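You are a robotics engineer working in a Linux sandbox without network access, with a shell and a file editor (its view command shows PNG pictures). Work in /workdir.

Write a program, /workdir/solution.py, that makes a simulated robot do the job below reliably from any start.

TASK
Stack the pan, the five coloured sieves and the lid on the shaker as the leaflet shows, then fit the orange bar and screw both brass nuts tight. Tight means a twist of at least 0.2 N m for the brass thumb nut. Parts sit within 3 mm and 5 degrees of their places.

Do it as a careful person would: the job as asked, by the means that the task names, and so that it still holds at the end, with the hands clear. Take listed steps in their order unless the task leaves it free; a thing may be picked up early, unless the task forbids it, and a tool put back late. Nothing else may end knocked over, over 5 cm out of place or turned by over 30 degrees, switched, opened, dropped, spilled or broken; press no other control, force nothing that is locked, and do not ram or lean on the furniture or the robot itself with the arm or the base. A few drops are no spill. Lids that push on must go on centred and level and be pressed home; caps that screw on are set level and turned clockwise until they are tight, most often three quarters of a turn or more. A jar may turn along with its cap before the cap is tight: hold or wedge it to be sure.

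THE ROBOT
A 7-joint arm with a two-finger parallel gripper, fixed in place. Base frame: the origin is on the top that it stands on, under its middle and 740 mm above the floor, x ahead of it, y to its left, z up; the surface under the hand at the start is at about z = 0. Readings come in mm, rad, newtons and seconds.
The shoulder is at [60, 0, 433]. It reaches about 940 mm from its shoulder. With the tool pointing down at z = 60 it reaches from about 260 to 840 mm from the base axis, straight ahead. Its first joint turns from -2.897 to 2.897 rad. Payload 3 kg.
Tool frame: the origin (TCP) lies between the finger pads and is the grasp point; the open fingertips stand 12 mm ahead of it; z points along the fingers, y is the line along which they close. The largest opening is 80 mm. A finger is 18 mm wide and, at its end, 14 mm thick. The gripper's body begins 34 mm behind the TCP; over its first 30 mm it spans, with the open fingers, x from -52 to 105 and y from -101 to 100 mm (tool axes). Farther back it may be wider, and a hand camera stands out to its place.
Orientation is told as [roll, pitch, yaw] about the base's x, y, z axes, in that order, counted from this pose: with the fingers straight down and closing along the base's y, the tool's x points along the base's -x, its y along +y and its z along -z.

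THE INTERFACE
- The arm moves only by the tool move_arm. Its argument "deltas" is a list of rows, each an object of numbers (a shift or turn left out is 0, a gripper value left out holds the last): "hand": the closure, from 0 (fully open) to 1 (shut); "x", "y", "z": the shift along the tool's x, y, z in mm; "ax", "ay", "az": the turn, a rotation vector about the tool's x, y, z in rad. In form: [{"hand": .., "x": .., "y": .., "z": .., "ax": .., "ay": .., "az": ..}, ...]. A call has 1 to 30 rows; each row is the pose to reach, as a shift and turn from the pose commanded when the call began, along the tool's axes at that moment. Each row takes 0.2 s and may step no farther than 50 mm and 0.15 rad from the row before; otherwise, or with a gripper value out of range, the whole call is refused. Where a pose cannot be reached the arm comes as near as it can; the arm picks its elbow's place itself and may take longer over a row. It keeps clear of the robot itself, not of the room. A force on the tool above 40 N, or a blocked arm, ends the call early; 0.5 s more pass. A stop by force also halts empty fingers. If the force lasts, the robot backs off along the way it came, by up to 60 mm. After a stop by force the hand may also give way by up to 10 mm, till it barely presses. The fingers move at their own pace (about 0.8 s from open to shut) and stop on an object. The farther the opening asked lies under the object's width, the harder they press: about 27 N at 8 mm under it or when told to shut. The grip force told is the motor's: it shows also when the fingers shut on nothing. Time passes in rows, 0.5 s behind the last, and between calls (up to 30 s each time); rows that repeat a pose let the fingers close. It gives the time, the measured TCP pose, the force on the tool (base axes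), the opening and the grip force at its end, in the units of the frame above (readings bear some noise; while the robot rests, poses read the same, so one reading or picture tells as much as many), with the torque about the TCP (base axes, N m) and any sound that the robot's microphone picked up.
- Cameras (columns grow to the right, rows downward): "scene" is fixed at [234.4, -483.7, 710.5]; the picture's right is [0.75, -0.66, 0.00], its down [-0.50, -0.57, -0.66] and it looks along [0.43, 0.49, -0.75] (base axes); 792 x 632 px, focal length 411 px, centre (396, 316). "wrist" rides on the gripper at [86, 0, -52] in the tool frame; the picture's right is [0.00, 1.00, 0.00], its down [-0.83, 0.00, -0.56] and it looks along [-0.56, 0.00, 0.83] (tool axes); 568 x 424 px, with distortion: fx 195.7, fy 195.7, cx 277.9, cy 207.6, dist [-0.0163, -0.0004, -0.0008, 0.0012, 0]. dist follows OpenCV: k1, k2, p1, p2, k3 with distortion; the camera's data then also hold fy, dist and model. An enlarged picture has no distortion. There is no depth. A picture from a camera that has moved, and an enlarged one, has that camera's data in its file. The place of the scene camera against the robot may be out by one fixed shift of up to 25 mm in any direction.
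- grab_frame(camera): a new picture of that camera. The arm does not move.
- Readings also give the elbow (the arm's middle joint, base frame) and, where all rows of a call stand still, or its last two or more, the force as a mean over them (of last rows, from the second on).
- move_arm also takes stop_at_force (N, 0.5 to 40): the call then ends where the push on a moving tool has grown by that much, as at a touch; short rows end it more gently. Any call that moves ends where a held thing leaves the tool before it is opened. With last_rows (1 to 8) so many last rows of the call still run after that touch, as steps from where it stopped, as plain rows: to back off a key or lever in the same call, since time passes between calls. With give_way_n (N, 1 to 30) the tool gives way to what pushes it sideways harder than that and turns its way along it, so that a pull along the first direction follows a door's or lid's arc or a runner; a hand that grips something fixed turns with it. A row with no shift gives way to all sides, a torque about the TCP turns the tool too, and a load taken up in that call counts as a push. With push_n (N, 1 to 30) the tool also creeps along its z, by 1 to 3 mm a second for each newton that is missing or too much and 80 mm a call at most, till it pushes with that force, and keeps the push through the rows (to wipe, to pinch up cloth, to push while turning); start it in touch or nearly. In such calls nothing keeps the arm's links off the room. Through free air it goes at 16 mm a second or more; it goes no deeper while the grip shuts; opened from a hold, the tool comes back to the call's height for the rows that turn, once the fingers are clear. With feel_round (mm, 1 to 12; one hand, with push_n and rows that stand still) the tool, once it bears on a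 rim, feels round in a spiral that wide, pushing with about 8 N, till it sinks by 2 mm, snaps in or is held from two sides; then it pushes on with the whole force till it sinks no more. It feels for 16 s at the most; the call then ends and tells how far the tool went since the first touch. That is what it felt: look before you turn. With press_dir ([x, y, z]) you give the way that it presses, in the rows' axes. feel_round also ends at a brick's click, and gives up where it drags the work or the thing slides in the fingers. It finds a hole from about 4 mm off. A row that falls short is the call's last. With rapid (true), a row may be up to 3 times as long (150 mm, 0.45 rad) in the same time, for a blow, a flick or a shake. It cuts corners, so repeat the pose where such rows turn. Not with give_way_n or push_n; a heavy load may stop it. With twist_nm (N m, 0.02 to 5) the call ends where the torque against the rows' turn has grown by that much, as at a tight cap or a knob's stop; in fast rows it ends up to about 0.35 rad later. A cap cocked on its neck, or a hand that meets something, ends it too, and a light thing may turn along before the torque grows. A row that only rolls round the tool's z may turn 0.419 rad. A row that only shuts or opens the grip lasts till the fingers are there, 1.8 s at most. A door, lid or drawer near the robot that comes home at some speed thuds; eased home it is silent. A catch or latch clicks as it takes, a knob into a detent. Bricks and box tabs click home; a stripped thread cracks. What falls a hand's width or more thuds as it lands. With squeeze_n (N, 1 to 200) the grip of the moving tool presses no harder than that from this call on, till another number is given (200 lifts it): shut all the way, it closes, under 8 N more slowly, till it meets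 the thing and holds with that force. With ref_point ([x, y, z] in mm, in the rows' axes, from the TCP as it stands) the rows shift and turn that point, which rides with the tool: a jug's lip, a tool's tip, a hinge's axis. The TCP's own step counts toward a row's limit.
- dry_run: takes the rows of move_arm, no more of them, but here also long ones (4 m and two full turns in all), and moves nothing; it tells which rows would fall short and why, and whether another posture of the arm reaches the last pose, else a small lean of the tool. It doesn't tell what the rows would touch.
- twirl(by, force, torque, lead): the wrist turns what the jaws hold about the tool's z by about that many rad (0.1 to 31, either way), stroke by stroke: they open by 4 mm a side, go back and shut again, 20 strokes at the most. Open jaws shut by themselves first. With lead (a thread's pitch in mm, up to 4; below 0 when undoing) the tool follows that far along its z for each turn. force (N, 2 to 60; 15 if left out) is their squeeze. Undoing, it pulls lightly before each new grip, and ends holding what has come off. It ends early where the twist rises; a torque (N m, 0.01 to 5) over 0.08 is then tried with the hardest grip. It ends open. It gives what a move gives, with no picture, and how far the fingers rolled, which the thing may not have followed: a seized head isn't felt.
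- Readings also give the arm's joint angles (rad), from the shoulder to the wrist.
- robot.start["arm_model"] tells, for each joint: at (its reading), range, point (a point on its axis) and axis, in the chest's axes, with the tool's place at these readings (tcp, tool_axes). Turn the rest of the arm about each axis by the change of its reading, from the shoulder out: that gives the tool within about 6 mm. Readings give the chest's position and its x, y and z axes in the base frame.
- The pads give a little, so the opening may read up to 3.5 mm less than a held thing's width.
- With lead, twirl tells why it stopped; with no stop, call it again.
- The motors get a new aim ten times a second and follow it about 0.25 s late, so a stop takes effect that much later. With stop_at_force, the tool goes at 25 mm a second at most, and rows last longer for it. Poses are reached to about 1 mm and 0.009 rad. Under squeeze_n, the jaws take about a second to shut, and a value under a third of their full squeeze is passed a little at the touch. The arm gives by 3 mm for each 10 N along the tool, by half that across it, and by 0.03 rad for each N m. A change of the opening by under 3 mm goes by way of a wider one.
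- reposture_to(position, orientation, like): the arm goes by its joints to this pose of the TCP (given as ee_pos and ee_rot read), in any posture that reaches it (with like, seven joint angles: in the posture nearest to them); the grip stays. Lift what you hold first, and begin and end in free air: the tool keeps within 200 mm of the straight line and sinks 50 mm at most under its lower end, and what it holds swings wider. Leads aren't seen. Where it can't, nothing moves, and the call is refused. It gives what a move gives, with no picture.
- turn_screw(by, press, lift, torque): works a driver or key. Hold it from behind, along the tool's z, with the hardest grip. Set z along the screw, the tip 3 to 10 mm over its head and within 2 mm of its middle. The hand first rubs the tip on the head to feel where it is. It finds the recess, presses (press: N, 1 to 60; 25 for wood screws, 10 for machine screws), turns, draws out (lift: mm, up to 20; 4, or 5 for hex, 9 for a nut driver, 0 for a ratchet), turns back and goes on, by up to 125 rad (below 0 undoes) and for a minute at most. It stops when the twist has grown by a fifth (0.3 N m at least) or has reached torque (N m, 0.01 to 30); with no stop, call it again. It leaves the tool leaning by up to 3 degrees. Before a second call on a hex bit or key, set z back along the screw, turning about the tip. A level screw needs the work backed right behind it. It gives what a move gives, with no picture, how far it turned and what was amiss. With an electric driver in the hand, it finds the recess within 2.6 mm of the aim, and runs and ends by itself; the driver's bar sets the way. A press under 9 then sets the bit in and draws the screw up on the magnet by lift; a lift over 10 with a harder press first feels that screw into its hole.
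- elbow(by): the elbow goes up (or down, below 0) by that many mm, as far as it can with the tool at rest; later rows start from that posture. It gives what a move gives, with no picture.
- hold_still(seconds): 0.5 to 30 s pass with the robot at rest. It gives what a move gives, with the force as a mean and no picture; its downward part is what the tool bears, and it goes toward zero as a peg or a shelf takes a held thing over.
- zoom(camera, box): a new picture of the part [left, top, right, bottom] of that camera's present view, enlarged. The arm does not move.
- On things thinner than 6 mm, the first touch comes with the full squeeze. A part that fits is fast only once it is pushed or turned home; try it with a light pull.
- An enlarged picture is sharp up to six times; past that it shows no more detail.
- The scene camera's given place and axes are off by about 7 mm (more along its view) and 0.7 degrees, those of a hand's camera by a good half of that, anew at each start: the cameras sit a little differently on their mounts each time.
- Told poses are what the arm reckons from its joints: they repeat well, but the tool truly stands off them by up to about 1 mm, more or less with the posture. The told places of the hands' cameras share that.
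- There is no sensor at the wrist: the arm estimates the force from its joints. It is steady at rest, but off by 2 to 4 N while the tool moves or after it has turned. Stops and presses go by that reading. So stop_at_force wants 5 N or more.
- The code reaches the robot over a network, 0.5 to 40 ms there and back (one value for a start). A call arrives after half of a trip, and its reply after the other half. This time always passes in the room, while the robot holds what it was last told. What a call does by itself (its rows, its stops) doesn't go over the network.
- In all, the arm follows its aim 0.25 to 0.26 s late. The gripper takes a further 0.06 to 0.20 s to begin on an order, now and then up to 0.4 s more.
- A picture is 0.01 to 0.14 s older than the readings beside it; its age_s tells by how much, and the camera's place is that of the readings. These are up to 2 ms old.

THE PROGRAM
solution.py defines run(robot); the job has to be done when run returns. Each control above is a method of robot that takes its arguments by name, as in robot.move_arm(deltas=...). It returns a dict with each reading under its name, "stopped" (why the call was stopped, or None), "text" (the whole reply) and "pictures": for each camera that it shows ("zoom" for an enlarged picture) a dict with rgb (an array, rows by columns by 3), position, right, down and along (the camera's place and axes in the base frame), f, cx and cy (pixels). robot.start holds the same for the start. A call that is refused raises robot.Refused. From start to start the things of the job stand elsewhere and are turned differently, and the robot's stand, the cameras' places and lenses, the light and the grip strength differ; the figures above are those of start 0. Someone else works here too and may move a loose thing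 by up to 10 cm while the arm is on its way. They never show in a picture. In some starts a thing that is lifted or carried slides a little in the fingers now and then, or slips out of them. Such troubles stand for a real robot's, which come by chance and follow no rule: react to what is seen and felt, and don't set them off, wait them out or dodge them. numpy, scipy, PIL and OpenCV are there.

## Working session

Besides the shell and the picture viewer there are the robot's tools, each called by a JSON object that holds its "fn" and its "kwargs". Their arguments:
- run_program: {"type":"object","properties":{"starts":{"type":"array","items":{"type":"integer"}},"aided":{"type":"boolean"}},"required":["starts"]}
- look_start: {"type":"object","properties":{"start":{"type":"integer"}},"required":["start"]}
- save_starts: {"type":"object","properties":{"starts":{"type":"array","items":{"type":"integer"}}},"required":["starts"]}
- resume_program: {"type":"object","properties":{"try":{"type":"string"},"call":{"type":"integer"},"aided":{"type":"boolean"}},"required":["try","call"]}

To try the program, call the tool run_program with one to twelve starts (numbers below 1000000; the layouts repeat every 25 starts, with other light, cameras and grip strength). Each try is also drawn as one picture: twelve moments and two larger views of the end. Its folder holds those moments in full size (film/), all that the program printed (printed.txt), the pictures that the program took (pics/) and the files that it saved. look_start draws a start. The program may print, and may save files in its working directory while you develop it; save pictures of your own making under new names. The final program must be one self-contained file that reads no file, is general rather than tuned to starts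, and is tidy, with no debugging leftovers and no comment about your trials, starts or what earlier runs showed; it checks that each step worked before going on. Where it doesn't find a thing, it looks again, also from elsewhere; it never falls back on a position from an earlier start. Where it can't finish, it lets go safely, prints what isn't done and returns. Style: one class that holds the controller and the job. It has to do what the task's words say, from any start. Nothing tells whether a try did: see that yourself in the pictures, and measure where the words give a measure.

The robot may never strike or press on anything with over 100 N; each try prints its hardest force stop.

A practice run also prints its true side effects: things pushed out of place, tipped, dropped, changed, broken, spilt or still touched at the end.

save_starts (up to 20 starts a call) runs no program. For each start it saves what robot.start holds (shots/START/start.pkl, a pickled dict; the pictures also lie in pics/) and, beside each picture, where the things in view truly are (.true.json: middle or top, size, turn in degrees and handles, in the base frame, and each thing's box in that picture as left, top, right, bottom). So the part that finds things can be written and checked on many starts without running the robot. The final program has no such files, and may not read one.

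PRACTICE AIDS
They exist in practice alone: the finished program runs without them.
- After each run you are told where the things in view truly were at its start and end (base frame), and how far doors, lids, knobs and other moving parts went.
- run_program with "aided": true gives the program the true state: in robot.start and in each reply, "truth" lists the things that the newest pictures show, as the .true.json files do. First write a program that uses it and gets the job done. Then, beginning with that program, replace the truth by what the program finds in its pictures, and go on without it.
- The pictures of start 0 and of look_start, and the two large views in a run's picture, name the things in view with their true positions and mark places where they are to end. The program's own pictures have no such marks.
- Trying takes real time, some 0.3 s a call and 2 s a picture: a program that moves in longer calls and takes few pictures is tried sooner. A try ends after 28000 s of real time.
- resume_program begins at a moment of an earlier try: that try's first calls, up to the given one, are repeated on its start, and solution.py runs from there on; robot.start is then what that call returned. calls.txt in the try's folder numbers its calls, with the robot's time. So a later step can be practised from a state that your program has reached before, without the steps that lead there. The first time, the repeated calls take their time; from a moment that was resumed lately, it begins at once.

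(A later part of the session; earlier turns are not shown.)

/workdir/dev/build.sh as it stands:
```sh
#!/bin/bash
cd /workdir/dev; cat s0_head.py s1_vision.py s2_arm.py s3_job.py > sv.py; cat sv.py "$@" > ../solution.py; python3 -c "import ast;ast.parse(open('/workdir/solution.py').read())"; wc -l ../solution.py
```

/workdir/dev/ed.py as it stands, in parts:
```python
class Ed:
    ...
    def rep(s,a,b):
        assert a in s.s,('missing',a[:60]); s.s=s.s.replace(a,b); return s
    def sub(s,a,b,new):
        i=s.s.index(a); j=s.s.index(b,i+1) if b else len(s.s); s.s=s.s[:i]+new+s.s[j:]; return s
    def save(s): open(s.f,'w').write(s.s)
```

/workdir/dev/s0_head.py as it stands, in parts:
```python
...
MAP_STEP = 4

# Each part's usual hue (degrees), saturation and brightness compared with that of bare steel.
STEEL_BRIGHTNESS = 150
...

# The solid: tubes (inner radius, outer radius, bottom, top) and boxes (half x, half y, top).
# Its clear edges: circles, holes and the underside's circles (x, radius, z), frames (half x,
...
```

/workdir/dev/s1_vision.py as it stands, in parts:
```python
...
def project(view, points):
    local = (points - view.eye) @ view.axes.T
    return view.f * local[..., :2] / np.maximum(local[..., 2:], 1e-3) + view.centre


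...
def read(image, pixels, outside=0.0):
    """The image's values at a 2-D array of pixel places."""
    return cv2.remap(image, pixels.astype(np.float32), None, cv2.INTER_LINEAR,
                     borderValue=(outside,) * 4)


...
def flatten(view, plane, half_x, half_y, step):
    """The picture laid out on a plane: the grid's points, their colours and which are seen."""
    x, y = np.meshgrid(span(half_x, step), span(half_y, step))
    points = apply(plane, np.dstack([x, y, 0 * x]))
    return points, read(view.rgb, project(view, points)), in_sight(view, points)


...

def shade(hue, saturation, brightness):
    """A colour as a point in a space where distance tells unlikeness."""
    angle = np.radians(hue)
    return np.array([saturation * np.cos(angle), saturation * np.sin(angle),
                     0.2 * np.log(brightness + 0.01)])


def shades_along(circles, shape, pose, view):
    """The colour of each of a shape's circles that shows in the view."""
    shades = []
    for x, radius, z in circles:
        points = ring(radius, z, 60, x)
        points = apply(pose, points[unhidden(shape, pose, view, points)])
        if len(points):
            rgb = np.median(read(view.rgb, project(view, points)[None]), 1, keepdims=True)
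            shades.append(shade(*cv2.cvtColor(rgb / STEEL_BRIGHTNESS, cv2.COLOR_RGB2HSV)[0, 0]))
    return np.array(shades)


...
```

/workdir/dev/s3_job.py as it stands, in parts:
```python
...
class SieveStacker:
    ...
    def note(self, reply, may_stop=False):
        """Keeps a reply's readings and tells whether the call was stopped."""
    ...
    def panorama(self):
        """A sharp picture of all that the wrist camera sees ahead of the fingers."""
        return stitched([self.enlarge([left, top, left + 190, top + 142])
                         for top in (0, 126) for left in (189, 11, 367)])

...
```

```bash
cd /workdir/dev && cat s2_arm.py && sed -n 1,330p s3_job.py
```

```text
# ------------------------------------------------------------------------------------- the arm

SHOULDER = np.array([60.0, 0.0, 433.0])
# Each link's offset along x, its offset along z and the sine of its twist.
LINKS = [(0, 0, 0), (0, 0, -1), (0, 316, 1), (82.5, 0, 1), (-82.5, 384, -1), (0, 0, 1),
         (88, 207, 1)]
JOINT_SIGNS = np.array([1, 1, 1, -1, 1, -1, 1])
JOINT_ZEROS = np.array([0, 0, 0, 0, 0, np.pi, np.pi])
JOINT_LOW = np.array([-2.78, -1.65, -2.78, 0.62, -2.78, -0.50, -3.55])
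JOINT_HIGH = np.array([2.78, 1.65, 2.78, 2.99, 2.78, 3.05, 1.98])

# The arm's bulk: (link, low corner, high corner, rounding of the edges along z).
ARM_BLOCKS = [
    (6, (-22, -102, -100), (22, 102, -34), 8),     # gripper body
    (6, (-52, -17, -92), (-20, 17, -38), 0),       # its plug
    (6, (70, -13, -76), (105, 13, -36), 0),        # camera
    (6, (20, -6, -104), (75, 6, -56), 0),          # its bracket
    (6, (-44, -44, -290), (44, 44, -100), 44),     # flange
    (6, (-32, -90, -145), (32, 0, -100), 8),
    (6, (-8, 0, -128), (8, 104, -100), 0),
    (5, (-53, -55, -130), (53, 55, 61), 53),       # wrist
    (5, (0, -55, -49), (64, 74, 56), 0),
    (4, (-48, 39, -170), (48, 131, 6), 30),        # forearm
    (4, (-62, -62, -330), (62, 82, -150), 62),
    (3, (-64, -64, -120), (64, 64, 120), 64),      # elbow
]
# The robot's own plate, column and post, as balls (x, y, z, radius).
STAND = np.concatenate([
    lattice([-190, 135], np.arange(-140, 231, 10), 95, 7),
    lattice(np.arange(-190, 136, 10), [-140, 230], 95, 7),
    lattice(60, 0, np.arange(130, 420, 30), 75),
    lattice(-145, 185, np.arange(120, 900, 40), 40)])


def finger_blocks(opening):
    """The fingers' bulk, listed like the arm's."""
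    blocks = []
    for thickness, back, front in ((15, -6, 12), (24, -34, -6)):
        near, far = opening / 2, opening / 2 + thickness
        blocks += [(6, (-10, near, back), (10, far, front), 0),
                   (6, (-10, -far, back), (10, -near, front), 0)]
    return blocks


def link_pose(index, angle):
    along_x, along_z, sin_twist = LINKS[index]
    cos_twist, cos, sin = 1 - abs(sin_twist), np.cos(angle), np.sin(angle)
    pose = np.zeros(np.shape(angle) + (4, 4))
    pose[..., 0, 0], pose[..., 0, 1] = cos, -sin
    pose[..., 1, 0], pose[..., 1, 1] = sin * cos_twist, cos * cos_twist
    pose[..., 2, 0], pose[..., 2, 1] = sin * sin_twist, cos * sin_twist
    pose[..., 2] = 0, -sin_twist, cos_twist, 0
    pose[..., 3] = along_x, -along_z * sin_twist, along_z * cos_twist, 1
    return pose


def link_poses(joints):
    """The poses of the seven links (the last is the tool's), for one posture or many."""
    angles = JOINT_SIGNS * joints + JOINT_ZEROS
    poses = [shift(*SHOULDER)]
    for index in range(7):
        poses.append(poses[-1] @ link_pose(index, angles[..., index]))
    return np.array(poses[1:])


def within_range(joints):
    return bool(((joints > JOINT_LOW) & (joints < JOINT_HIGH)).all())


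def postures(tool, swing):
    """The elbow-up postures that reach a tool pose with the wrist swung so far round the tool."""
    shoulder = apply(inverse(tool), SHOULDER)
    t7 = swing - np.arctan2(-shoulder[1], -shoulder[0])
    wrist = tool @ inverse(link_pose(6, t7))
    x, y, z = apply(inverse(wrist), SHOULDER)
    upper, crank, fore = LINKS[2][1], LINKS[3][0], LINKS[4][1]
    a, b = np.hypot(upper, crank), np.hypot(fore, crank)
    cos_elbow = (a * a + b * b - x * x - y * y - z * z) / (2 * a * b)
    if abs(cos_elbow) > 1:
        return []
    t4 = np.arccos(cos_elbow) - np.pi - np.arctan(crank / upper) - np.arctan(crank / fore)
    sin_wrist = (crank * np.sin(t4) - upper * np.cos(t4) - fore) / np.hypot(x, y)
    if abs(sin_wrist) > 1:
        return []
    found, middle = [], (JOINT_LOW + JOINT_HIGH) / 2
    for bend in (np.arcsin(sin_wrist), np.pi - np.arcsin(sin_wrist)):
        t6 = bend - np.arctan2(y, x)
        t5 = np.arctan2(z, x * np.cos(t6) - y * np.sin(t6))
        arm = wrist @ inverse(link_pose(3, t4) @ link_pose(4, t5) @ link_pose(5, t6))
        for side in (1, -1):
            angles = [np.arctan2(side * arm[1, 2], side * arm[0, 2]), side * tilt_of(arm),
                      np.arctan2(side * arm[2, 1], -side * arm[2, 0]), t4, t5, t6, t7]
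            joints = (angles - JOINT_ZEROS) * JOINT_SIGNS
            joints = (joints - middle + np.pi) % (2 * np.pi) - np.pi + middle
            if within_range(joints) and max(abs(joints[[2, 4]])) < 1.4:
                found.append(joints)
    return found


def follow(joints, goal):
    """The postures that the arm passes when its tool goes straight to the goal."""
    start = link_poses(joints)[6]
    step, passed = step_between(start, goal), []
    count = int(np.linalg.norm(step[:3]) / 15 + np.linalg.norm(step[3:]) / 0.1) + 1
    for share in np.r_[np.arange(1, count + 1) / count, 1]:
        links, aim = link_poses(joints), nudged(start, share * step)
        axes, places = links[:, :3, 2], links[:, :3, 3] / 1000
        jacobian = np.c_[np.cross(axes, places[6] - places), axes].T * JOINT_SIGNS
        error = step_between(links[6], aim).reshape(2, 3) @ links[6, :3, :3].T / [[1000], [1]]
        joints = joints + np.linalg.pinv(jacobian) @ error.ravel()
        passed.append(joints)
    return passed


def awkwardness(places, room):
    """How hard it is to get at things that lie at these places with so much room round them."""
    reach = np.linalg.norm(places[..., :2] - SHOULDER[:2], axis=-1)
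    return abs(reach - 520) / 30 + np.maximum(70 - room, 0) / 4


def make_body(opening, load=None):
    """The fingers' and the arm's blocks as arrays; load is the part in the hand."""
    blocks = [(*block, np.eye(4)) for block in finger_blocks(opening) + ARM_BLOCKS]
    if load is not None:
        (x, y), height = load.shape["half"], load.shape["height"]
        blocks.append((6, (-x, -y, 0), (x, y, height), y * is_round(load.shape), load.pose))
    links, low, high, rounding, poses = map(np.array, zip(*blocks))
    return SimpleNamespace(links=links, half=(high - low) / 2, rounding=rounding[:, None],
                           poses=poses @ [shift(*middle) for middle in (low + high) / 2])


def clearances(body, joints, balls, floor):
    """Each block's distance from the nearest ball (x, y, z, radius) or from the floor."""
    poses = link_poses(joints)[body.links] @ body.poses
    local = poses[:, :3, :3].transpose(0, 2, 1) @ (balls[:, :3].T - poses[:, :3, 3:])
    x, y, z = (abs(local) - body.half[..., None]).transpose(1, 0, 2)

    def past_corner(a, b):
        return np.sqrt(a.clip(0) ** 2 + b.clip(0) ** 2) + np.maximum(a, b).clip(None, 0)

    gaps = past_corner(past_corner(x + body.rounding, y + body.rounding) - body.rounding, z)
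    lowest = poses[:, 2, 3] - (abs(poses[:, 2, :3]) * body.half).sum(1)
    return np.minimum((gaps - balls[:, 3]).min(1), lowest - floor)


# ------------------------------------------------------------------------------------- the job

Setback = RuntimeError  # a step didn't work out and may be tried again
ATTEMPTS = 12
FIRM_GRIP, LIGHT_GRIP = 33, 15  # N
STROKE_START = -3.3     # the last joint's angle at which each stroke on a nut begins
SWINGS = (0, 0.15, -0.15, 0.3, -0.3, 0.5, -0.5, 0.75, -0.75)
# Tool places (x, y, z, yaw) in the shaker's frame from which the wrist camera overlooks the bench.
LOOKOUTS = [(0, -100, 420, 1.57), (60, 0, 330, 3.14), (0, 60, 400, -1.9), (0, 0, 330, 0.3)]


class SieveStacker:
    """Controls the robot and does the job."""

    def __init__(self, robot):
        self.robot = robot
        self.troubles = (Setback, robot.Refused, ValueError, cv2.error)
        self.held = None       # the part in the hand; its pose is in the tool frame
        self.loose = []        # the parts known to lie about
        self.fitted = []       # the parts that sit in their places
        self.shunned = []      # postures that were tried in vain
        self.last_seat = None  # the seat where a part may have been left
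        self.shaker = None
        self.drift = np.zeros(2)  # how far the stack's axis is off for each mm below the studs
        self.fixtures = STAND  # balls that the arm must keep clear of
        self.leaflet = self.clutter = np.zeros((0, 4))
        self.note(robot.start)
        self.lens = make_view(robot.start["pictures"]["wrist"])
        self.mount = self.told_mount = inverse(self.tool) @ camera_pose(self.lens)

    # --- moving

    def note(self, reply, may_stop=False):
        """Keeps a reply's readings and tells whether the call was stopped."""
        self.tool = shift(*reply["ee_pos"])
        self.tool[:3, :3] = Rotation.from_euler("xyz", reply["ee_rot"]).as_matrix()
        self.tool = self.tool @ FINGERS_DOWN
        self.joints = np.array(reply["joint angles"])
        self.opening = reply["gripper_width"]
        self.twist = reply["ft_torque"][2]
        stopped = reply["stopped"]
        if self.held and (self.opening < 0.5 or "left the tool" in (stopped or "")):
            name, self.held = self.held.name, None
            raise Setback(f"the {name} slipped out of the fingers")
        if stopped and not may_stop:
            raise Setback(stopped)
        return bool(stopped)

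    def move(self, goal, pace=25.0, **guard):
        """Takes the tool straight to the goal, pace mm a row; tells whether the guard ended it."""
        step = step_between(self.tool, goal)
        count = min(30, int(max(np.linalg.norm(step[:3]) / pace,
                                np.linalg.norm(step[3:]) * 200 / pace)) + 1)
        rows = [dict(zip(("x", "y", "z", "ax", "ay", "az"), (step * i / count).tolist()))
                for i in range(1, count + 1)]
        stopped = self.note(self.robot.move_arm(deltas=rows, **guard), may_stop=bool(guard))
        if not stopped and distance(self.tool, goal) > 12:
            raise Setback("the arm fell short of its goal")
        return stopped

    def ease_down(self, goal):
        """Comes down to the goal in stages, each of which corrects the error of the last."""
        for height in (10, 6, 3, 0):
            if self.move(shift(z=height) @ goal, pace=4, stop_at_force=9):
                raise Setback("the hand met something on its way down")

    def roll(self, angle, sink=0.0):
        """Rolls the hand about its axis while it sinks by so much."""
        count = int(abs(angle) / 0.4) + 1
        rows = [{"az": angle * i / count, "z": sink * i / count} for i in range(1, count + 1)]
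        self.note(self.robot.move_arm(deltas=rows), may_stop=True)

    def set_fingers(self, opening, squeeze=200):
        rows = [{"hand": 1 - opening / 80}] * 3
        self.note(self.robot.move_arm(deltas=rows, squeeze_n=squeeze))

    def travel(self, goal):
        """Takes the arm through free air to a posture."""
        for joints in self.route(goal):
            tool = link_poses(joints)[6]
            angles = Rotation.from_matrix((tool @ FINGERS_DOWN)[:3, :3]).as_euler("xyz")
            self.note(self.robot.reposture_to(
                position=tool[:3, 3].tolist(), orientation=angles.tolist(), like=joints.tolist()))

    # --- planning

    def obstacles(self, apart_from=None):
        return np.concatenate([self.fixtures, self.leaflet] + [
            bulk(part) for part in self.loose + self.fitted if part is not apart_from])

    def judge(self, opening, apart_from=None):
        """A function that gives the cost of a path's nearness to things; too near is infinite."""
        body, balls = make_body(opening), self.obstacles(apart_from)
        is_finger = np.arange(len(body.links)) < 4
        floor, comfort = np.where(is_finger, -20, 0), np.where(is_finger, 10, 20)

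        def crowding(path):
            gaps = np.min([clearances(body, joints, balls, floor) for joints in path], 0)
            if gaps.min() < 2 or not within_range(np.array(path)):
                return np.inf
            near = cdist(self.clutter[:, :3], link_poses(path[0])[6:, :3, 3])[:, 0] < 140
            if near.any():
                gaps = np.minimum(gaps, clearances(body, path[0], self.clutter[near], floor))
            return ((comfort - gaps).clip(0) ** 2 / comfort).sum()

        return crowding

    def plan(self, ways, opening, apart_from=None):
        """The best of some ways, with the posture in which to begin it; None if none is clear.

        A way is a cost and the tool poses that lead in straight lines up to the work.
        """
        crowding, best = self.judge(opening, apart_from), SimpleNamespace(cost=np.inf)
        trials = [(cost + 10 * abs(swing), poses, swing)
                  for cost, poses in ways for swing in SWINGS]
        for least, poses, swing in sorted(trials, key=lambda trial: trial[0]):
            if least > best.cost - 1:
                break
            for joints in postures(poses[-1], swing):
                slack = np.minimum(joints - JOINT_LOW, JOINT_HIGH - joints)
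                cost = (least + abs(joints - self.joints).sum() / 2 + 6 * joints[2] ** 2
                        + 20 * (0.2 - slack).clip(0).sum())
                if cost + crowding([joints]) >= best.cost:
                    continue
                path = [joints]
                for pose in poses[-2::-1]:
                    path += follow(path[-1], pose)
                cost += crowding(path) + 2 * abs(np.diff(path, axis=0)).sum()
                cost += 40 * sum(abs(path[-1] - other).max() < 0.4 for other in self.shunned)
                if cost < best.cost and distance(link_poses(path[-1])[6], poses[0]) < 1:
                    best = SimpleNamespace(cost=cost, poses=poses, joints=path[-1], opening=opening)
        return best if best.cost < np.inf else None

    def waypoints(self, goal):
        """Postures through which the arm might go from where it is to the goal."""
        points = list(np.linspace(self.joints, goal, 5)[1:-1])
        for end in (self.joints, goal):
            tool = link_poses(end)[6]
            points += [joints for swing in SWINGS for joints in postures(tool, swing)]
            lifts = [(0, 0, z - tool[2, 3]) for z in (130, 220, 320) if z > tool[2, 3]]
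            points += [follow(end, shift(*way) @ tool)[-1] for way in [*lifts, *ring(80, 20, 6)]]
        if self.shaker is not None:
            for place in lattice(span(250, 125), [-240, -130, 0, 130], [110, 200, 320]):
                for joints in postures(self.shaker @ shift(*place) @ turn(z=2) @ FINGERS_DOWN, 0):
                    points += [np.r_[joints[:6], end[6]] for end in (self.joints, goal)]
        return [joints for joints in points if within_range(joints)]

    def leg_costs(self, nodes):
        """The cost of each leg between postures; a load is best carried low and over bare bench."""
        shares = np.linspace(0, 1, 7)[:, None, None, None]
        tools = link_poses(nodes[:, None] * (1 - shares) + nodes * shares)[6]
        places = tools[..., :3, 3]
        bow = np.linalg.norm(places - places[0] * (1 - shares) - places[-1] * shares, axis=-1)
        sag = np.minimum(places[0, ..., 2], places[-1, ..., 2]) - places[..., 2]
        risk = np.ones(bow.shape)
        if self.held:
            places = (tools @ self.held.pose[:, 3])[..., :3]
            x, y, z = np.moveaxis(apply(inverse(self.shaker), places), -1, 0)
            risk += z / 150 + 6 * ((abs(x) < 150) & (abs(y) < 110))
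            for part in self.loose:
                risk += np.linalg.norm(places[..., :2] - part.pose[:2, 3], axis=-1) < 70
        lengths = np.linalg.norm(np.diff(places, axis=0), axis=-1)
        costs = (lengths * (risk[1:] + risk[:-1]) / 2).sum(0) + 40 * cdist(nodes, nodes) + 150
        return np.where((bow.max(0) < 150) & (sag.max(0) < 35), costs, np.inf)

    def route(self, goal, retreat=0.1):
        """The postures by which the arm gets to the goal without touching anything.

        Where either end is close to something, the gap is to widen by retreat for each mm gone.
        """
        body, balls = make_body(self.opening, self.held), self.obstacles()

        def gaps(joints):
            return clearances(body, joints, balls, SHAPES["sieve"]["height"])

        def length(start, end):
            return np.linalg.norm((end - start) * [700, 700, 400, 500, 250, 250, 110])

        margins = [(end, gaps(end) - 3) for end in (self.joints, goal)]

        def is_clear(joints):
            needed = np.minimum(*(gap + retreat * length(end, joints) for end, gap in margins))
            return (gaps(joints) >= needed.clip(None, 16)).all()

        @cache
        def is_blocked(leg):
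            start, end = nodes[list(leg)]
            passed = np.linspace(start, end, int(length(start, end) / 14) + 2)
            return not all(map(is_clear, np.random.default_rng(0).permutation(passed)))

        nodes = np.array([self.joints, goal] + list(filter(is_clear, self.waypoints(goal))))
        costs = self.leg_costs(nodes)
        while True:
            totals, onward = dijkstra(costs, indices=1, return_predecessors=True)
            if np.isinf(totals[0]):
                break
            stops = [0]
            while stops[-1] != 1:
                stops.append(onward[stops[-1]])
            blocked = next(filter(is_blocked, zip(stops, stops[1:])), None)
            if blocked is None:
                return nodes[stops[1:]]
            costs[blocked] = costs[blocked[::-1]] = np.inf
        if retreat:
            return self.route(goal, retreat=0)
        self.shunned.append(goal)
        raise Setback("there is no clear way for the arm")

    def plan_delivery(self, shape, in_hand, seat):
        """How to bring a part in from the side, over its seat and down on it."""
        if tilt_of(in_hand @ FINGERS_DOWN) > 0.7:
            return None
        ways = []
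        for spin, side in itertools.product(same_looks(shape), (-1, 1)):
            work = seat @ spin @ inverse(in_hand)
            above = shift(z=max(30, shape["overlap"] + 18)) @ work
            gate = shift(*self.shaker[:3, 1] * side * 125) @ above
            behind = max(0, apply(inverse(self.shaker), gate[:3, 3])[1] + 125)
            ways.append((behind / 50, [gate, above, work]))
        return self.plan(ways, shape["gape"])

    def plan_grasp(self, part, seat):
        """How to take hold of a part, if possible in a way that lets it go straight to its seat."""
        ways = []
        for x, y, z in part.shape["grips"]:
            delivery = self.plan_delivery(part.shape, inverse(fingertips_at(x, y, z)), seat)
            onward = min(delivery.cost, 40) if delivery else 40
            places = [spin @ shift(x, y, z) for spin in same_looks(part.shape, part.rest)]
            ways += approaches(part, places, onward + abs(x) / 3)
        return self.plan(ways, part.shape["gape"], part)

    def plan_touch(self, part):
        """How to bring the fingertips to one of a part's handholds."""
        length, width = part.shape["half"]
        for hold, opening in handholds(part):
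            ways = []
            for x, flip in itertools.product(span(length - width, 40), (0, np.pi)):
                places = [shift(x) @ turn(z=yaw) @ hold @ turn(z=flip) for yaw in span(3, 0.3)]
                ways += approaches(part, places, abs(x) / 3)
            way = self.plan(ways, opening, part)
            if way:
                return way
        return None

    def plan_slide(self, part, way, seat):
        """A shift by which the hand, come this way, can draw a part to where it can be grasped."""
        own, things = bulk(part)[:, :2], np.concatenate([self.obstacles(), self.clutter])
        crowding, options = self.judge(way.opening), []
        for direction in ring(1, 0, 24):
            pulls = direction * np.arange(0, 140, 15)[:, None]
            room = np.array([(cdist(own + pull[:2], things[:, :2]) - things[:, 3]).min()
                             for pull in pulls])
            is_clear = np.minimum.accumulate(room) > min(room[0] - 1, 10)
            costs = awkwardness(part.pose[:3, 3] + pulls, room) + pulls @ direction / 60
            options += list(zip(costs[is_clear], pulls[is_clear]))[1::2]
        down = follow(self.joints, way.poses[-1])[-1]
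        for _, pull in sorted(options, key=lambda option: option[0]):
            path = follow(down, shift(*pull) @ way.poses[-1])
            moved = make_part(part.name, shift(*pull) @ part.pose, rest=part.rest)
            if crowding(path) < crowding([down]) + 8 and self.plan_grasp(moved, seat):
                return shift(*pull)
        return None

    def free_spots(self, shape, near):
        """Places on the bare bench, with their costs, where a part is easy to get at."""
        spots = apply(self.shaker, lattice(span(260, 20), span(260, 20), 0))
        things = np.concatenate([self.obstacles(), self.clutter])
        room = cdist(spots[:, :2], things[:, :2]).min(1) - shape["half"][0]
        costs = awkwardness(spots, room) + np.linalg.norm(spots - near[:3, 3], axis=1) / 30
        return [(costs[i], shift(*spots[i])) for i in np.argsort(costs) if room[i] > 15]

    # --- looking

    def mounted(self, view, tool):
        view.tool = tool
        place_camera(view, tool @ self.mount)
        return view

    def enlarge(self, box):
        reply = self.robot.zoom(camera="wrist", box=[int(edge) for edge in box])
        view = make_view(reply["pictures"]["zoom"])
        tool = camera_pose(view) @ inverse(self.told_mount)
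        tool[:3, 3] = self.tool[:3, 3]
        view.hand = [(np.array(low) - 1.0, np.array(high) + 1.0)
                     for _, low, high, _ in finger_blocks(self.opening) + ARM_BLOCKS[:1]]
        return self.mounted(view, tool)

    def look(self, points):
        """An enlarged wrist picture that takes in the points."""
        pixels = project(self.mounted(self.lens, self.tool), points)
        size = np.array(self.lens.rgb.shape[1::-1])
        low, high = pixels.min(0).clip(0, size), pixels.max(0).clip(0, size)
        half = size * np.clip(((high - low) / size).max(), 1 / 6, 1) / 2
        middle = ((low + high) / 2).clip(half, size - half)
        return self.enlarge(np.r_[middle - half, middle + half])

    def panorama(self):
        """A sharp picture of all that the wrist camera sees ahead of the fingers."""
        return stitched([self.enlarge([left, top, left + 190, top + 142])
                         for top in (0, 126) for left in (189, 11, 367)])

    def measure(self, name, expected, sideways, upward, tilt, on_studs=False):
        """A part's pose, if a new picture shows it within this leeway of the expected one."""
        shape = SHAPES[form_of(name)]
        x, y = np.add(shape["half"], sideways)
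        view = self.look(apply(expected, lattice([-x, x], [-y, y], [0, shape["height"]])))
        pose, quality = locate(dict(shape, holes=[]) if on_studs else shape, view, expected,
                               leeway(shape, sideways, upward, tilt))
        return pose if quality > LEAST_QUALITY else None

    def examine(self, part):
        """A part as a new picture shows it, if it lies in any way about where expected."""
        x, y = np.add(part.shape["half"], 12)
        view = self.look(apply(footing(part), lattice([-x, x], [-y, y], [0, 30])))
        part = scrutinize(part, view)
        like = identify(form_of(part.name), part.pose, view, self.unfitted())
        return part if part.doubt < 1 - LEAST_QUALITY and like and like.name == part.name else None

    def measure_held(self, on_studs=False):
        """Sees how the held part sits in the fingers."""
        for slide, tilt in ((5, 0.08), (12, 0.3), (18, 0.7)):
            pose = self.measure(self.held.name, self.tool @ self.held.pose, slide, slide, tilt,
                                on_studs)
            if pose is not None:
                self.held.pose = inverse(self.tool) @ pose
                return pose
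            self.note(self.robot.hold_still(seconds=0.5))
        self.held.doubt += 0.5
        raise Setback(f"the {self.held.name} can't be made out in the fingers")
```

```bash
cd /workdir/dev && sed -n 331,740p s3_job.py; cat d2.py; cat ed.py; cat t43.py
```

```text
    def visit(self, x, y, z, yaw, yaw_leeway=0.9):
        """Takes the hand to a place in the shaker's frame; tells whether it can get there."""
        place = self.shaker @ shift(x, y, z)
        way = self.plan([(12 * abs(extra), [place @ turn(z=yaw + extra) @ FINGERS_DOWN])
                         for extra in span(yaw_leeway, 0.15)], self.opening)
        if way:
            self.travel(way.joints)
        return bool(way)

    def seek_shaker(self):
        """Finds the shaker roughly, turning the arm to look round if need be."""
        scene = make_view(self.robot.grab_frame(camera="scene")["pictures"]["scene"])
        first = self.joints.copy()
        for swivel in (0, 0.7, -0.7, 1.4, -1.4):
            if swivel and within_range(first + np.eye(7)[0] * swivel):
                self.travel(first + np.eye(7)[0] * swivel)
            whole = self.enlarge([0, 0, *self.lens.rgb.shape[1::-1]])
            pose = find_shaker([whole, scene], np.zeros(3), 900)
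            if pose is not None:
                return pose
        raise Setback("the shaker is nowhere to be seen")

    def set_shaker(self, pose):
        """Takes a pose for the shaker's, turned so that the robot stands on its -y side."""
        self.shaker = levelled(pose, 0) @ turn(z=np.pi * (apply(inverse(pose), SHOULDER)[1] > 0))
        self.fixtures = np.concatenate([STAND, shaker_bulk(self.shaker)])

    def take_bearings(self):
        """Measures where the shaker stands and how the wrist camera sits on the hand."""
        self.set_shaker(self.seek_shaker())
        self.visit(*LOOKOUTS[0])
        view = self.look(apply(self.shaker, lattice([-110, 110], [-50, 50], [0, STUD_TOP])))
        closer = find_shaker([view], self.shaker[:3, 3], 180)
        if closer is not None:
            self.set_shaker(closer)
        views = [view]
        for x, rolls in ((-ROD_X, (-3.15, -1.58, 0, 1.57)), (ROD_X, (1.57, 0, -1.58, -3.15))):
            self.visit(x, 0, STUD_TOP + 38, yaw_of(inverse(self.shaker) @ self.tool @ FINGERS_DOWN))
            for angle in rolls:
                self.roll(angle - self.joints[6])
                extent = np.r_[ring(55, SEAT_Z, 8), ring(20, STUD_TOP, 8, x)]
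                views.append(self.look(apply(self.shaker, extent)))
        result = calibrate(views, self.told_mount, self.shaker)
        if result is None:
            raise Setback("the shaker can't be made out well enough")
        self.mount = result[0]
        self.set_shaker(result[1] @ shift(z=STUD_TOP))

        # The arm's reckoning drifts with its posture, so the ring is measured from down there.
        self.visit(0, -60, 90, np.pi / 2)
        view = self.look(apply(self.shaker, ring(50, SEAT_Z + 5, 8)))
        foot, quality = locate(SHAPES["shaker"], view, self.shaker, (4, 4, 0.5, 1e-4, 1e-4, 1e-4))
        if quality < LEAST_QUALITY:
            raise Setback("the shaker's ring isn't where it should be")
        self.drift = apply(inverse(self.shaker), foot[:3, 3])[:2] / (STUD_TOP - SEAT_Z)

    def survey(self):
        """Looks over the bench, from one lookout after another, until nothing is missing."""
        area, sightings = (self.shaker, 520, 380), []
        wanted = Counter(self.unfitted())
        for lookout in LOOKOUTS:
            if not self.visit(*lookout):
                continue
            view = self.panorama()
            for part in find_parts(view, area, wanted):
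                x, y, _ = abs(apply(inverse(self.shaker), part.pose[:3, 3]))
                if x > 100 or y > 60:
                    sightings.append(part)
            self.loose = distinct(sightings)
            grid, bare, covered = bench_map(view, area)
            if not len(self.leaflet):
                self.leaflet = leaflet_balls(grid, bare, covered, self.shaker)
            if lookout is LOOKOUTS[0]:
                known = [shaker_bulk(self.shaker)] + list(map(bulk, self.loose + self.fitted))
                self.clutter = clutter_balls(grid, covered, view.eye, np.concatenate(known))
            if len(self.leaflet) and not wanted - Counter(part.name for part in self.loose):
                return

    def search(self, name):
        """Looks closely at all that might be a fallen part, and gives the likeliest, or None."""
        shape, found = SHAPES[form_of(name)], []
        ledges = [part.pose[2, 3] + part.shape["face"]
                  for part in self.fitted if part.name != "nut"]
        areas = [((self.shaker @ shift(z=z), 110, 70), 3) for z in [SEAT_Z] + ledges[-2:]]
        areas.append(((self.shaker, 520, 450), 16))
        known = [part for part in self.loose + self.fitted if part.doubt < 0.35]

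        def is_new(pose):
            return all(distance(pose, part.pose) > 10 for part in known)

        for lookout in LOOKOUTS:
            if not self.visit(*lookout):
                continue
            view = self.panorama()
            for area, count in areas:
                for guess in filter(is_new, part_guesses(shape, view, area, count)):
                    part = self.examine(make_part(name, guess))
                    if part and part.doubt < 0.33 and is_new(part.pose):
                        if part.doubt < 0.2:
                            return part
                        found.append(part)
        return min(found, key=lambda part: part.doubt, default=None)

    # --- the steps of the job

    def seats(self):
        """The parts in the order of their fitting, each with its place."""
        places = [(name, 0, SEAT_Z + NEST_PITCH * level) for level, name in enumerate(STACK)]
        places += [("bar", 0, BAR_Z), ("nut", -ROD_X, THREAD_START), ("nut", ROD_X, THREAD_START)]
        return [make_part(name, self.shaker @ shift(x, 0, z) @ shift(*self.drift * (STUD_TOP - z)))
                for name, x, z in places]

    def unfitted(self):
        return [part.name for part in self.seats()[len(self.fitted):]]

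    def look_at_seat(self, target):
        """The part's pose if it lies on or near its seat, else None."""
        x, y, z = target.shape["grips"][0]
        way = self.plan_delivery(target.shape, inverse(fingertips_at(x, y, z + 20)), target.pose)
        if way is None:
            return None
        self.set_fingers(target.shape["gape"])
        self.travel(way.joints)
        self.move(way.poses[1], stop_at_force=8)
        pose = self.measure(target.name, shift(z=5) @ target.pose, 12, 10, 0.3, on_studs=True)
        self.move(way.poses[0])
        return pose

    def find(self, target):
        """Where the part for a seat is. Each vain trip lessens the trust in a doubtful sighting."""
        if all(part.name != target.name for part in self.loose):
            self.survey()
        pose = self.look_at_seat(target) if self.last_seat is target else None
        if pose is None:
            self.last_seat = None
        else:
            self.loose.insert(0, make_part(target.name, pose, doubt=0.1))
        for part in self.loose:
            if part.name == target.name and part.doubt * len(self.shunned) < 0.4:
                return part
        self.loose = [part for part in self.loose if part.name != target.name]
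        part = self.search(target.name)
        if part is None:
            raise Setback(f"the {target.name} is nowhere to be seen")
        self.loose.append(part)
        return part

    def forget(self, part):
        self.loose = [other for other in self.loose if other is not part]

    def approach(self, part, planner):
        """Hovers over a part, planning anew until it is seen to lie as was thought.

        Gives the way down to it, or None if the planner finds none.
        """
        for _ in range(3):
            way = planner(part)
            if way is None:
                return None
            self.set_fingers(part.shape["gape"])
            self.travel(way.joints)
            seen, planned = self.examine(part), part.pose
            if seen is None:
                break
            vars(part).update(vars(seen))
            if (abs(step_between(planned, part.pose)) < [4, 4, 4, 0.04, 0.04, 0.04]).all():
                way.poses = part.pose @ inverse(planned) @ way.poses
                return way
        self.shunned.append(way.joints)
        raise Setback(f"the {part.name} isn't where it was seen")

    def slide_clear(self, part, seat):
        """Draws a part that the fingers can't get round to a handier spot, with their tips."""
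        way = self.approach(part, self.plan_touch)
        self.forget(part)
        pull = way and self.plan_slide(part, way, seat)
        if pull is None:
            self.shunned.append(self.joints)
            raise Setback(f"the hand can't get at the {part.name}")
        press = shift(z=-2.5) @ way.poses[-1]
        self.set_fingers(way.opening)
        self.ease_down(shift(z=6) @ press)
        self.move(press, pace=1.5)
        if self.move(pull @ press, stop_at_force=25):
            raise Setback(f"the {part.name} caught on something")
        self.lift(HOVER)

    def has_hold(self, part):
        """Whether the shut fingers are on a part as planned."""
        if self.opening < 0.5 or abs(self.opening - part.shape["width"]) > 4:
            return False
        if part.name == "nut" or tilt_of(part.pose) > 0.05:
            return True  # such a part may shift as the fingers shut
        pose = self.measure(part.name, part.pose, 5, 3, 0.08)
        return pose is not None and distance(pose, part.pose) < 6

    def pick_up(self, part, way):
        hover, work = way.poses
        near = shift(*(hover - work)[:3, 3] / 8) @ work
        if self.move(near, stop_at_force=8) or self.move(work, stop_at_force=8):
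            raise Setback(f"the hand met something on its way to the {part.name}")
        self.set_fingers(0)
        if not self.has_hold(part):
            self.shunned.append(way.joints)
            raise Setback(f"the fingers didn't close on the {part.name}")
        self.forget(part)
        self.held = make_part(part.name, inverse(self.tool) @ part.pose)
        self.move(hover)

    def release(self):
        part, self.held = self.held, None
        self.set_fingers(part.shape["gape"])

    def lift(self, height):
        """Raises the hand. A held part that doesn't follow a light pull is fast, and is let go."""
        goal = shift(z=height) @ self.tool
        if self.held and self.move(shift(z=8) @ self.tool, pace=1.5, stop_at_force=12):
            self.release()
        self.move(goal, pace=5 if self.held else 25)

    def set_down(self):
        """Puts the held part on a free spot of the bench, as nearly upright as the hand can."""
        part, ways = self.held, []
        lean = np.arctan2(part.pose[0, 2], -part.pose[2, 2])
        possible = np.clip(lean, min(LEANS), max(LEANS))

        def hand():
            return inverse(part.pose) if abs(lean - possible) < 0.15 else fingertips_at(
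                0, 0, 2, possible)

        spots = self.free_spots(part.shape, self.tool)[:40:5]
        for (cost, spot), yaw in itertools.product(spots, span(3, 0.5)):
            work = spot @ turn(z=yaw) @ hand()
            ways.append((cost, [shift(z=HOVER) @ work, work]))
        way = self.plan(ways, part.shape["gape"])
        if way is None:
            raise Setback(f"there is no room to put the {part.name} down")
        spot = levelled(way.poses[-1] @ inverse(hand()), 0)
        self.travel(way.joints)
        if lean == possible and part.doubt < 1:
            self.measure_held()
        self.move(shift(z=8) @ spot @ hand(), stop_at_force=8)
        self.move(spot @ hand(), pace=1.5, stop_at_force=7)
        self.release()
        self.loose.insert(0, make_part(part.name, spot))
        self.lift(HOVER)

    def lower_onto(self, target):
        """Leaves the held part in its seat, trying a little to each side if it catches."""
        overlap = target.shape["overlap"]
        for offset in np.r_[np.zeros((1, 3)), ring(1.1, 0, 4)]:
            self.measure_held()
            work = shift(*offset) @ target.pose @ inverse(self.held.pose)
            self.ease_down(shift(z=overlap + 2) @ work)
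            self.move(shift(z=-0.3) @ work, pace=1.5, stop_at_force=9)
            if sits_at(self.measure_held(on_studs=True), target, play=overlap / 2):
                self.release()
            self.lift(30)
            if not self.held:
                return
        raise Setback(f"the {target.name} didn't go down into its place")

    def deliver(self, target, way):
        """Takes the held part along a planned way to its seat and leaves it there."""
        gate, above, work = way.poses
        target.pose = work @ self.held.pose
        self.travel(way.joints)
        pose = self.measure_held()
        if tilt_of(pose) > 0.1 or distance(pose, gate @ inverse(work) @ target.pose) > 9:
            raise Setback(f"the {target.name} has shifted in the fingers")
        self.last_seat = target
        self.move(above)
        self.lower_onto(target)
        if not sits_at(self.measure(target.name, target.pose, 2, 5, 0.08, on_studs=True), target):
            raise Setback(f"the {target.name} doesn't sit in its place")
        if target.name in STACK:
            self.move(gate)

    def fit(self, target):
        """Fetches a part and puts it in its place, changing the grip on it if need be."""
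        for _ in range(6):
            if self.held:
                way = self.plan_delivery(target.shape, self.held.pose, target.pose)
                if way and self.held.doubt < 1:
                    self.deliver(target, way)
                    return
                self.set_down()
            part, way = self.find(target), None
            if not sits_at(part.pose, target):
                way = self.approach(part, lambda seen: self.plan_grasp(seen, target.pose))
            if sits_at(part.pose, target):
                self.forget(part)
                return
            if way:
                self.pick_up(part, way)
            else:
                self.slide_clear(part, target.pose)
        raise Setback(f"no grip on the {target.name} lets it reach its place")

    def stroke(self, nut, angle, squeeze, steps=1):
        """Turns a nut clockwise, in steps.

        Gives the greatest twist felt, and whether the nut stood so fast that its knurls prised
        the fingers apart as they slid round it.
        """
        self.roll(STROKE_START - self.joints[6])
        grip = shift(*apply(nut.pose, nut.shape["grips"][0]) + [0, 0, 12])
        if distance(self.tool, grip) > 1.2:
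            self.move(grip @ turn(z=yaw_of(self.tool @ FINGERS_DOWN)) @ FINGERS_DOWN, pace=4)
        sink = np.clip(nut.pose[2, 3] - NUT_Z, 0, THREAD_PITCH * angle / (2 * np.pi))
        twists, openings = [self.twist], []
        self.set_fingers(0, squeeze)
        for _ in range(steps):
            self.roll(angle / steps, sink / steps)
            twists.append(self.twist)
            openings.append(self.opening)
        self.set_fingers(nut.shape["gape"])
        nut.pose = shift(z=-sink) @ nut.pose
        # The reading drifts as the wrist rolls, so it counts from those with the fingers open.
        twist = (twists - np.linspace(twists[0], self.twist, steps + 1)).max()
        return twist, (openings - np.minimum.accumulate(openings)).max() > 0.35

    def gauge(self, nut):
        """Sees how high a nut is on its stud."""
        pose = self.measure("nut", nut.pose, 1, 9, 0.01, on_studs=True)
        if pose is None:
            raise Setback("the nut can't be made out on its stud")
        nut.pose = levelled(nut.pose, max(pose[2, 3], NUT_Z))

    def tighten(self, nut):
        """Runs a nut down its stud and twists it until the fingers slide round it."""
        grip = shift(*nut.shape["grips"][0]) @ shift(z=12) @ FINGERS_DOWN
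        works = [nut.pose @ spin @ grip for spin in same_looks(nut.shape)]
        way = self.plan([(0, [shift(z=30) @ work, work]) for work in works], nut.shape["gape"], nut)
        if way is None:
            raise Setback("the hand can't get at the nut to turn it")
        self.set_fingers(nut.shape["gape"])
        self.travel(way.joints)
        self.ease_down(way.poses[-1])
        while nut.pose[2, 3] > NUT_Z + 1:
            self.stroke(nut, 5.0, LIGHT_GRIP)
        signs = []
        for _ in range(6):
            for _ in range(3):
                self.stroke(nut, 1.5, FIRM_GRIP)  # brisk strokes draw it tighter than slow ones
            twist, stood_fast = self.stroke(nut, 0.9, FIRM_GRIP, steps=12)
            signs.append((twist > 1.5 * NUT_TORQUE, stood_fast))
            is_tight = all(signs[-1]) or np.sum(signs) >= 4
            if is_tight:
                break
        self.lift(35)
        self.gauge(nut)
        if not is_tight or nut.pose[2, 3] > NUT_Z + 1.2:
            raise Setback("the nut isn't tight yet")

    def back_off(self):
        """Gets the hand out of whatever it was doing."""
        if not self.held:
            self.set_fingers(max(self.opening, min(self.opening + 12, 40)))
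            self.loose = []
        if self.tool[2, 3] < STUD_TOP + 40:
            self.lift(40)

    def persist(self, step, *arguments):
        """Tries a step until it works; tells whether it did."""
        self.shunned = []
        for _ in range(ATTEMPTS):
            try:
                step(*arguments)
                return True
            except self.troubles as trouble:
                print(f"Setback: {trouble}")
            with suppress(*self.troubles):
                self.back_off()
        return False

    def withdraw(self):
        """Puts down whatever is in the hand and takes the hand clear of everything."""
        if self.held:
            with suppress(*self.troubles):
                self.set_down()
        if self.held:
            self.move(shift(z=12 - self.tool[2, 3]) @ self.tool, stop_at_force=7)
            self.release()
        self.lift(80)

    def work(self):
        """Does as much of the job as can be done, and says what is left."""
        if not self.persist(self.take_bearings):
            print("Nothing is done: the shaker wasn't found.")
            return
        undone = []
        for target in self.seats():
            if not self.persist(self.fit, target):
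                undone += [f"the {name} isn't fitted" for name in self.unfitted()]
                break
            self.fitted.append(target)
            if target.name == "nut" and not self.persist(self.tighten, target):
                undone.append("a nut isn't tight")
        self.persist(self.withdraw)
        print(f"Not done: {', '.join(undone)}." if undone else "The stack is built and clamped.")


def run(robot):
    SieveStacker(robot).work()


import pickle, time, traceback, builtins, sys
np.set_printoptions(precision=2,suppress=True,linewidth=200)
OUT=open('out.txt','w'); LOG=[]; ME=[]
def say(*a): builtins.print(f"{ME[0].t if ME else 0:6.1f}",*a,file=OUT,flush=True)
SEEN=Counter()
def print(*a):
    say('PRINT',*a); SEEN[str(a[0])]+=1
    if 'nowhere' in str(a[0]) or SEEN[str(a[0])]>3 and 'slipped' not in str(a[0]): raise KeyError('give up')
def rel(T):
    s=ME[0]; L=inverse(s.shaker)@T if s.shaker is not None else T
    return f"({L[0,3]:.1f},{L[1,3]:.1f},{L[2,3]:.1f}|z {L[0,2]:.3f},{L[1,2]:.3f},{L[2,2]:.1f}|x {np.degrees(np.arctan2(L[1,0],L[0,0])):.0f})"
_locate=locate; LAST=[None]
def locate(*a):
    r=_locate(*a); LAST[0]=r; return r
_scr=scrutinize; SC=[None]
def scrutinize(*a):
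    SC[0]=_scr(*a); return SC[0]
class Dev(SieveStacker):
    t=0
    def note(self,reply,*a,**k):
        self.t=reply['time_s']; self.reply=reply
        try: return super().note(reply,*a,**k)
        finally:
            tx=reply['text']
            if reply['stopped'] or any(w in tx for w in('reach','leant','thud','crack','rolled')): say('  NOTE',sys._getframe(1).f_code.co_name,rel(self.tool) if ME else '',reply['force'],self.opening,self.joints if '40 N' in tx else '','|'.join(l for l in tx.split('\n') if l.split(':')[0] not in reply or l.startswith(('stopped','sound')))[:260])
    def enlarge(self,box):
        v=super().enlarge(box); d={k:x for k,x in vars(v).items() if k not in('slopes','rgb')}
        f=sys._getframe(1); names=[]
        while f: names.append(f.f_code.co_name); f=f.f_back
        d.update(rgb=v.rgb.astype(np.uint8),tag=[n for n in names if n in vars(SieveStacker) and n not in('look','measure','work','fit','persist')],mount=self.mount,opening=self.opening,t=self.t); LOG.append(d); return v
    def measure(self,name,expected,*a,**k):
        r=super().measure(name,expected,*a,**k); p,q=LAST[0]; LOG[-1].update(name=name,expected=expected,pose=p,quality=q,args=a)
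        say('  meas',len(LOG)-1,'/'.join(LOG[-1]['tag'][:3]),name,f"q{q:.2f}",rel(p),'d',step_between(expected,p)[:3].round(1)); return r
    def plan(self,ways,*a,**k):
        t=time.time(); r=super().plan(ways,*a,**k); who=sys._getframe(1).f_code.co_name
        if who!='visit' and sys._getframe(2).f_code.co_name!='plan_grasp' or r is None: say(' plan',who,f"{time.time()-t:.1f}s",r and (f"{r.cost:.1f}",rel(r.poses[0]),rel(r.poses[-1]),str(r.joints)))
        return r
    def route(self,goal,**k):
        t=time.time(); r=super().route(goal,**k)
        if k: say('  LAX')
        if len(r)>1 or time.time()-t>2: say('  route',f"{time.time()-t:.1f}s",*[rel(link_poses(q)[6]) for q in r[:-1]])
        return r
    def travel(self,goal):
        super().travel(goal); e=np.linalg.norm(link_poses(goal)[:,:3,3]-link_poses(self.joints)[:,:3,3],axis=1)
        if e.max()>8: say('  posture off',e.round(0),self.joints-goal)
    def survey(self,*a):
        t=time.time(); super().survey(*a); say(' survey',f"{time.time()-t:.1f}s",*[p.name+rel(p.pose).split('|')[0]+(f" tilt {tilt_of(p.pose):.2f}" if tilt_of(p.pose)>.02 else '')+')' for p in self.loose],'leaflet',apply(inverse(self.shaker),self.leaflet[:,:3].mean(0)).round() if len(self.leaflet) else None,'clutter',len(self.clutter))
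    def move(self,goal,*a,**k):
        r=super().move(goal,*a,**k); who=sys._getframe(1).f_code.co_name
        if who in('lower_onto','slide_clear'): say('   mv',who,(step_between(goal,self.tool)*[1,1,1,1e3,1e3,1e3]).round(1),self.reply['force'],self.opening)
        return r
    def stroke(self,nut,angle,sq,steps=1):
        r=super().stroke(nut,angle,sq,steps)
        if steps>1: say('  stroke',angle,'%.2f%s'%(r[0],'+' if r[1] else '-'),rel(self.tool).split('|')[0])
        return r
    def pick_up(self,*a):
        super().pick_up(*a); self.grip=max(self.grip,self.reply['finger_force'])
    grip=0
    def examine(self,part):
        r=super().examine(part); p=SC[0]; LOG[-1].update(name=part.name,expected=part.pose,pose=p.pose,quality=1-p.doubt)
        if r or sys._getframe(1).f_code.co_name!='search': say('  exam',len(LOG)-1,sys._getframe(1).f_code.co_name,part.name,f"q{1-p.doubt:.2f}",bool(r),rel(p.pose),'d',step_between(part.pose,p.pose)[:3].round(1))
        return r
    def take_bearings(self):
        super().take_bearings(); say(' bearings mount',step_between(self.told_mount,self.mount)*[1,1,1,1e3,1e3,1e3],'drift',self.drift*201,'q %.2f'%LAST[0][1],rel(LAST[0][0]))
    def fit(self,target):
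        say('FIT',target.name); return super().fit(target)
def run(robot):
    if 'wrist' not in robot.start['pictures']: robot.start['pictures']=robot.grab_frame(camera='wrist')['pictures']
    s=Dev(robot); ME.append(s); t=time.time()
    try: s.work()
    except Exception: say('CRASH',traceback.format_exc())
    say('END grip',s.grip,'real',round(time.time()-t),'shaker',s.shaker[:2,3],np.degrees(yaw_of(s.shaker)).round(1))
    pickle.dump((s.shaker,LOG),open('log.pkl','wb'))
    pickle.dump({k:v for k,v in vars(s).items() if k not in('robot','lens','reply','view')},open('state.pkl','wb'))
class Ed:
    def __init__(s,f): s.f='/workdir/dev/'+f; s.s=open(s.f).read()
    def rep(s,a,b):
        assert a in s.s,('missing',a[:60]); s.s=s.s.replace(a,b); return s
    def sub(s,a,b,new):
        i=s.s.index(a); j=s.s.index(b,i+1) if b else len(s.s); s.s=s.s[:i]+new+s.s[j:]; return s
    def save(s): open(s.f,'w').write(s.s)
from sv import *
from util import *
W0=np.array([174,138,96.]); K=float(sys.argv[1])
def sh(h,s,b): a=np.radians(h); return np.array([s*np.cos(a),s*np.sin(a),K*np.log(b+.01)])
def seen(r):
    g=W0/r[5]; f=lambda L:np.array([sh(*cv2.cvtColor((x.reshape(1,1,3)*g/150).astype(np.float32),cv2.COLOR_RGB2HSV)[0,0]) for x in L])
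    p,st=f(r[6]),f(r[7])
    return np.r_[max(p[:,:2],key=np.linalg.norm),p[:,2].mean()-(st[:,2].mean() if len(st) else 0)]
G=[{},{}]
for g,f in zip(G,('col3.pkl','col4.pkl')):
    for r in pickle.load(open(f,'rb')):
        if len(r[6]) and str(r[4])!='033_12:151': g.setdefault(r[2],[]).append(seen(r))
C={}
for n in COLOURS:
    X=np.array(G[0][n]+G[1][n]); m=np.percentile(X,[2,98],axis=0).mean(0)
    t=(round(np.degrees(np.arctan2(m[1],m[0]))%360),round(float(np.hypot(*m[:2])),2),round(float(np.exp(m[2]/K)),2)); t=eval(sys.argv[2]).get(n,t); C[n]=sh(*t); print(n,t,end='; ')
print()
for n in list(COLOURS)+['blacknut']:
    o=[]
    for g in G:
        if n not in g: continue
        X=np.array(g[n]); D={m:np.linalg.norm(X-C[m],axis=1) for m in C if form_of(m)==form_of(n.replace('blacknut','nut'))}
        o+=[np.sort(D[n])[-3:],(np.min([D[m] for m in D if m!=n] or [9],0)-D[n]).min().round(2)] if n in D else [np.sort(D['nut'])[:3]]
    print(n,*o)
```

```bash
cd /workdir/dev && cp s0_head.py s0_v052.py && cp s1_vision.py s1_v052.py && cp s3_job.py s3_v052.py && cat > e53.py <<'EOF'
from ed import Ed
Ed('s0_head.py').sub("# Each part's usual hue", "# The solid: tubes", '''# Each part's hue (degrees), saturation and brightness compared with that of bare steel, in a
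# picture that is balanced so that the wooden bench has this colour.
BENCH_COLOUR = (174, 138, 96)
STEEL_BRIGHTNESS = 150
COLOURS = {"pan": (0, 0, 1.1), "blue": (227, 0.6, 1.41), "green": (127, 0.49, 1.21),
           "yellow": (47, 0.65, 1.65), "red": (4, 0.69, 1.45), "black": (0, 0, 0.53),
           "lid": (0, 0, 0.5), "bar": (21, 0.66, 1.33), "nut": (35, 0.8, 0.88)}

''').save()
(Ed('s1_vision.py')
 .rep('''            rgb = np.median(read(view.rgb, project(view, points)[None]), 1, keepdims=True)
            shades.append(shade(*cv2.cvtColor(rgb / STEEL_BRIGHTNESS, cv2.COLOR_RGB2HSV)[0, 0]))
''','''            rgb = np.median(read(view.rgb, project(view, points)[None]), 1, keepdims=True)
            rgb *= view.balance / STEEL_BRIGHTNESS
            shades.append(shade(*cv2.cvtColor(rgb, cv2.COLOR_RGB2HSV)[0, 0]))
''')
 .rep('''def shade(hue, saturation, brightness):''','''def colour_balance(view, shaker):
    """The gains that undo the light's and the camera's cast on the bench round the shaker."""
    _, rgb, seen = flatten(view, shaker, 260, 240, MAP_STEP)
    return BENCH_COLOUR / np.median(rgb[seen], 0)


def shade(hue, saturation, brightness):''').save())
(Ed('s3_job.py')
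 .rep('''        self.note(robot.start)
''','''        self.balance = np.ones(3)
        self.note(robot.start)
''')
 .rep('''        tool[:3, 3] = self.tool[:3, 3]
        view.hand''','''        tool[:3, 3] = self.tool[:3, 3]
        view.balance = self.balance
        view.hand''')
 .rep('''            view = self.panorama()
            for part in find_parts''','''            view = self.panorama()
            view.balance = self.balance = colour_balance(view, self.shaker)
            for part in find_parts''').save())
EOF
python3 e53.py && ./build.sh d2.py && cat t35.py && grep -n "col3.pkl\|col4.pkl" t*.py | head
```

```text
1694 ../solution.py
from t10 import *
import re
T=pickle.load(open('leaf.pkl','rb'))
T.update({2:([710,48,133],-47),8:([730,22,133],-45),12:([11,716,133],46),14:([435,-424,133],-96),16:([707,51,133],-54),19:([751,-42,133],-46),21:([632,132,133],-40),24:([714,60,133],-41)})
def cases(which=None):
    for f in sorted(glob.glob('panos/*.pkl'),key=lambda f:int(f[6:-4])):
        s=int(f[6:-4])
        if which and s not in which: continue
        S,d,line=pickle.load(open(f,'rb')); v=mkview(d)
        foot=None
        if s%25 in T:
            c,y=T[s%25]; foot=shift(*c[:2])@turn(z=np.radians(y))@shift(y=-67)
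        yield s,S,v,foot,line
if __name__=='__main__':
  for s,S,v,foot,line in cases():
    if foot is None: print(s,re.search(r'leaflet.*',line).group(0)); continue
    grid,rgb,seen=flatten(v,S,520,380,4); light=np.log(cv2.GaussianBlur(rgb,(0,0),.7)+10); ch=light[...,:2]-light[...,1:]
    near=seen&(np.linalg.norm(grid-S[:3,3],axis=-1)<280)
    l=apply(inverse(foot),grid); m=seen&(abs(l[...,0])<200)&(l[...,1]>4)&(l[...,1]<40)
    F=inverse(S)@foot; w=np.median(ch[near],0); p=np.median(ch[m],0)
    g,b,c=bench_map(v,(S,520,380)); B=leaflet_balls(g,b,c,yaw_of(S))
    if s>300: print(s,F[:2,3].round(),'%3.0f'%np.degrees(yaw_of(F)),'n',m.sum(),'wood',w,'paper-wood',p-w,'dL %.2f'%(np.median(light[m].mean(-1))-np.median(light[near].mean(-1))),'cov %.2f'%c[m].mean(),(apply(inverse(foot),B[:,:3].mean(0))[:2]-[0,67]).round() if len(B) else None)
t39.py:28:pickle.dump(R,open('col3.pkl','wb')); print(len(R))
t41.py:4:wood={r[0]:r[5] for r in pickle.load(open('col3.pkl','rb'))}
t41.py:16:pickle.dump(R,open('col4.pkl','wb')); print(len(seen),len(R))
t43.py:10:for g,f in zip(G,('col3.pkl','col4.pkl')):
```

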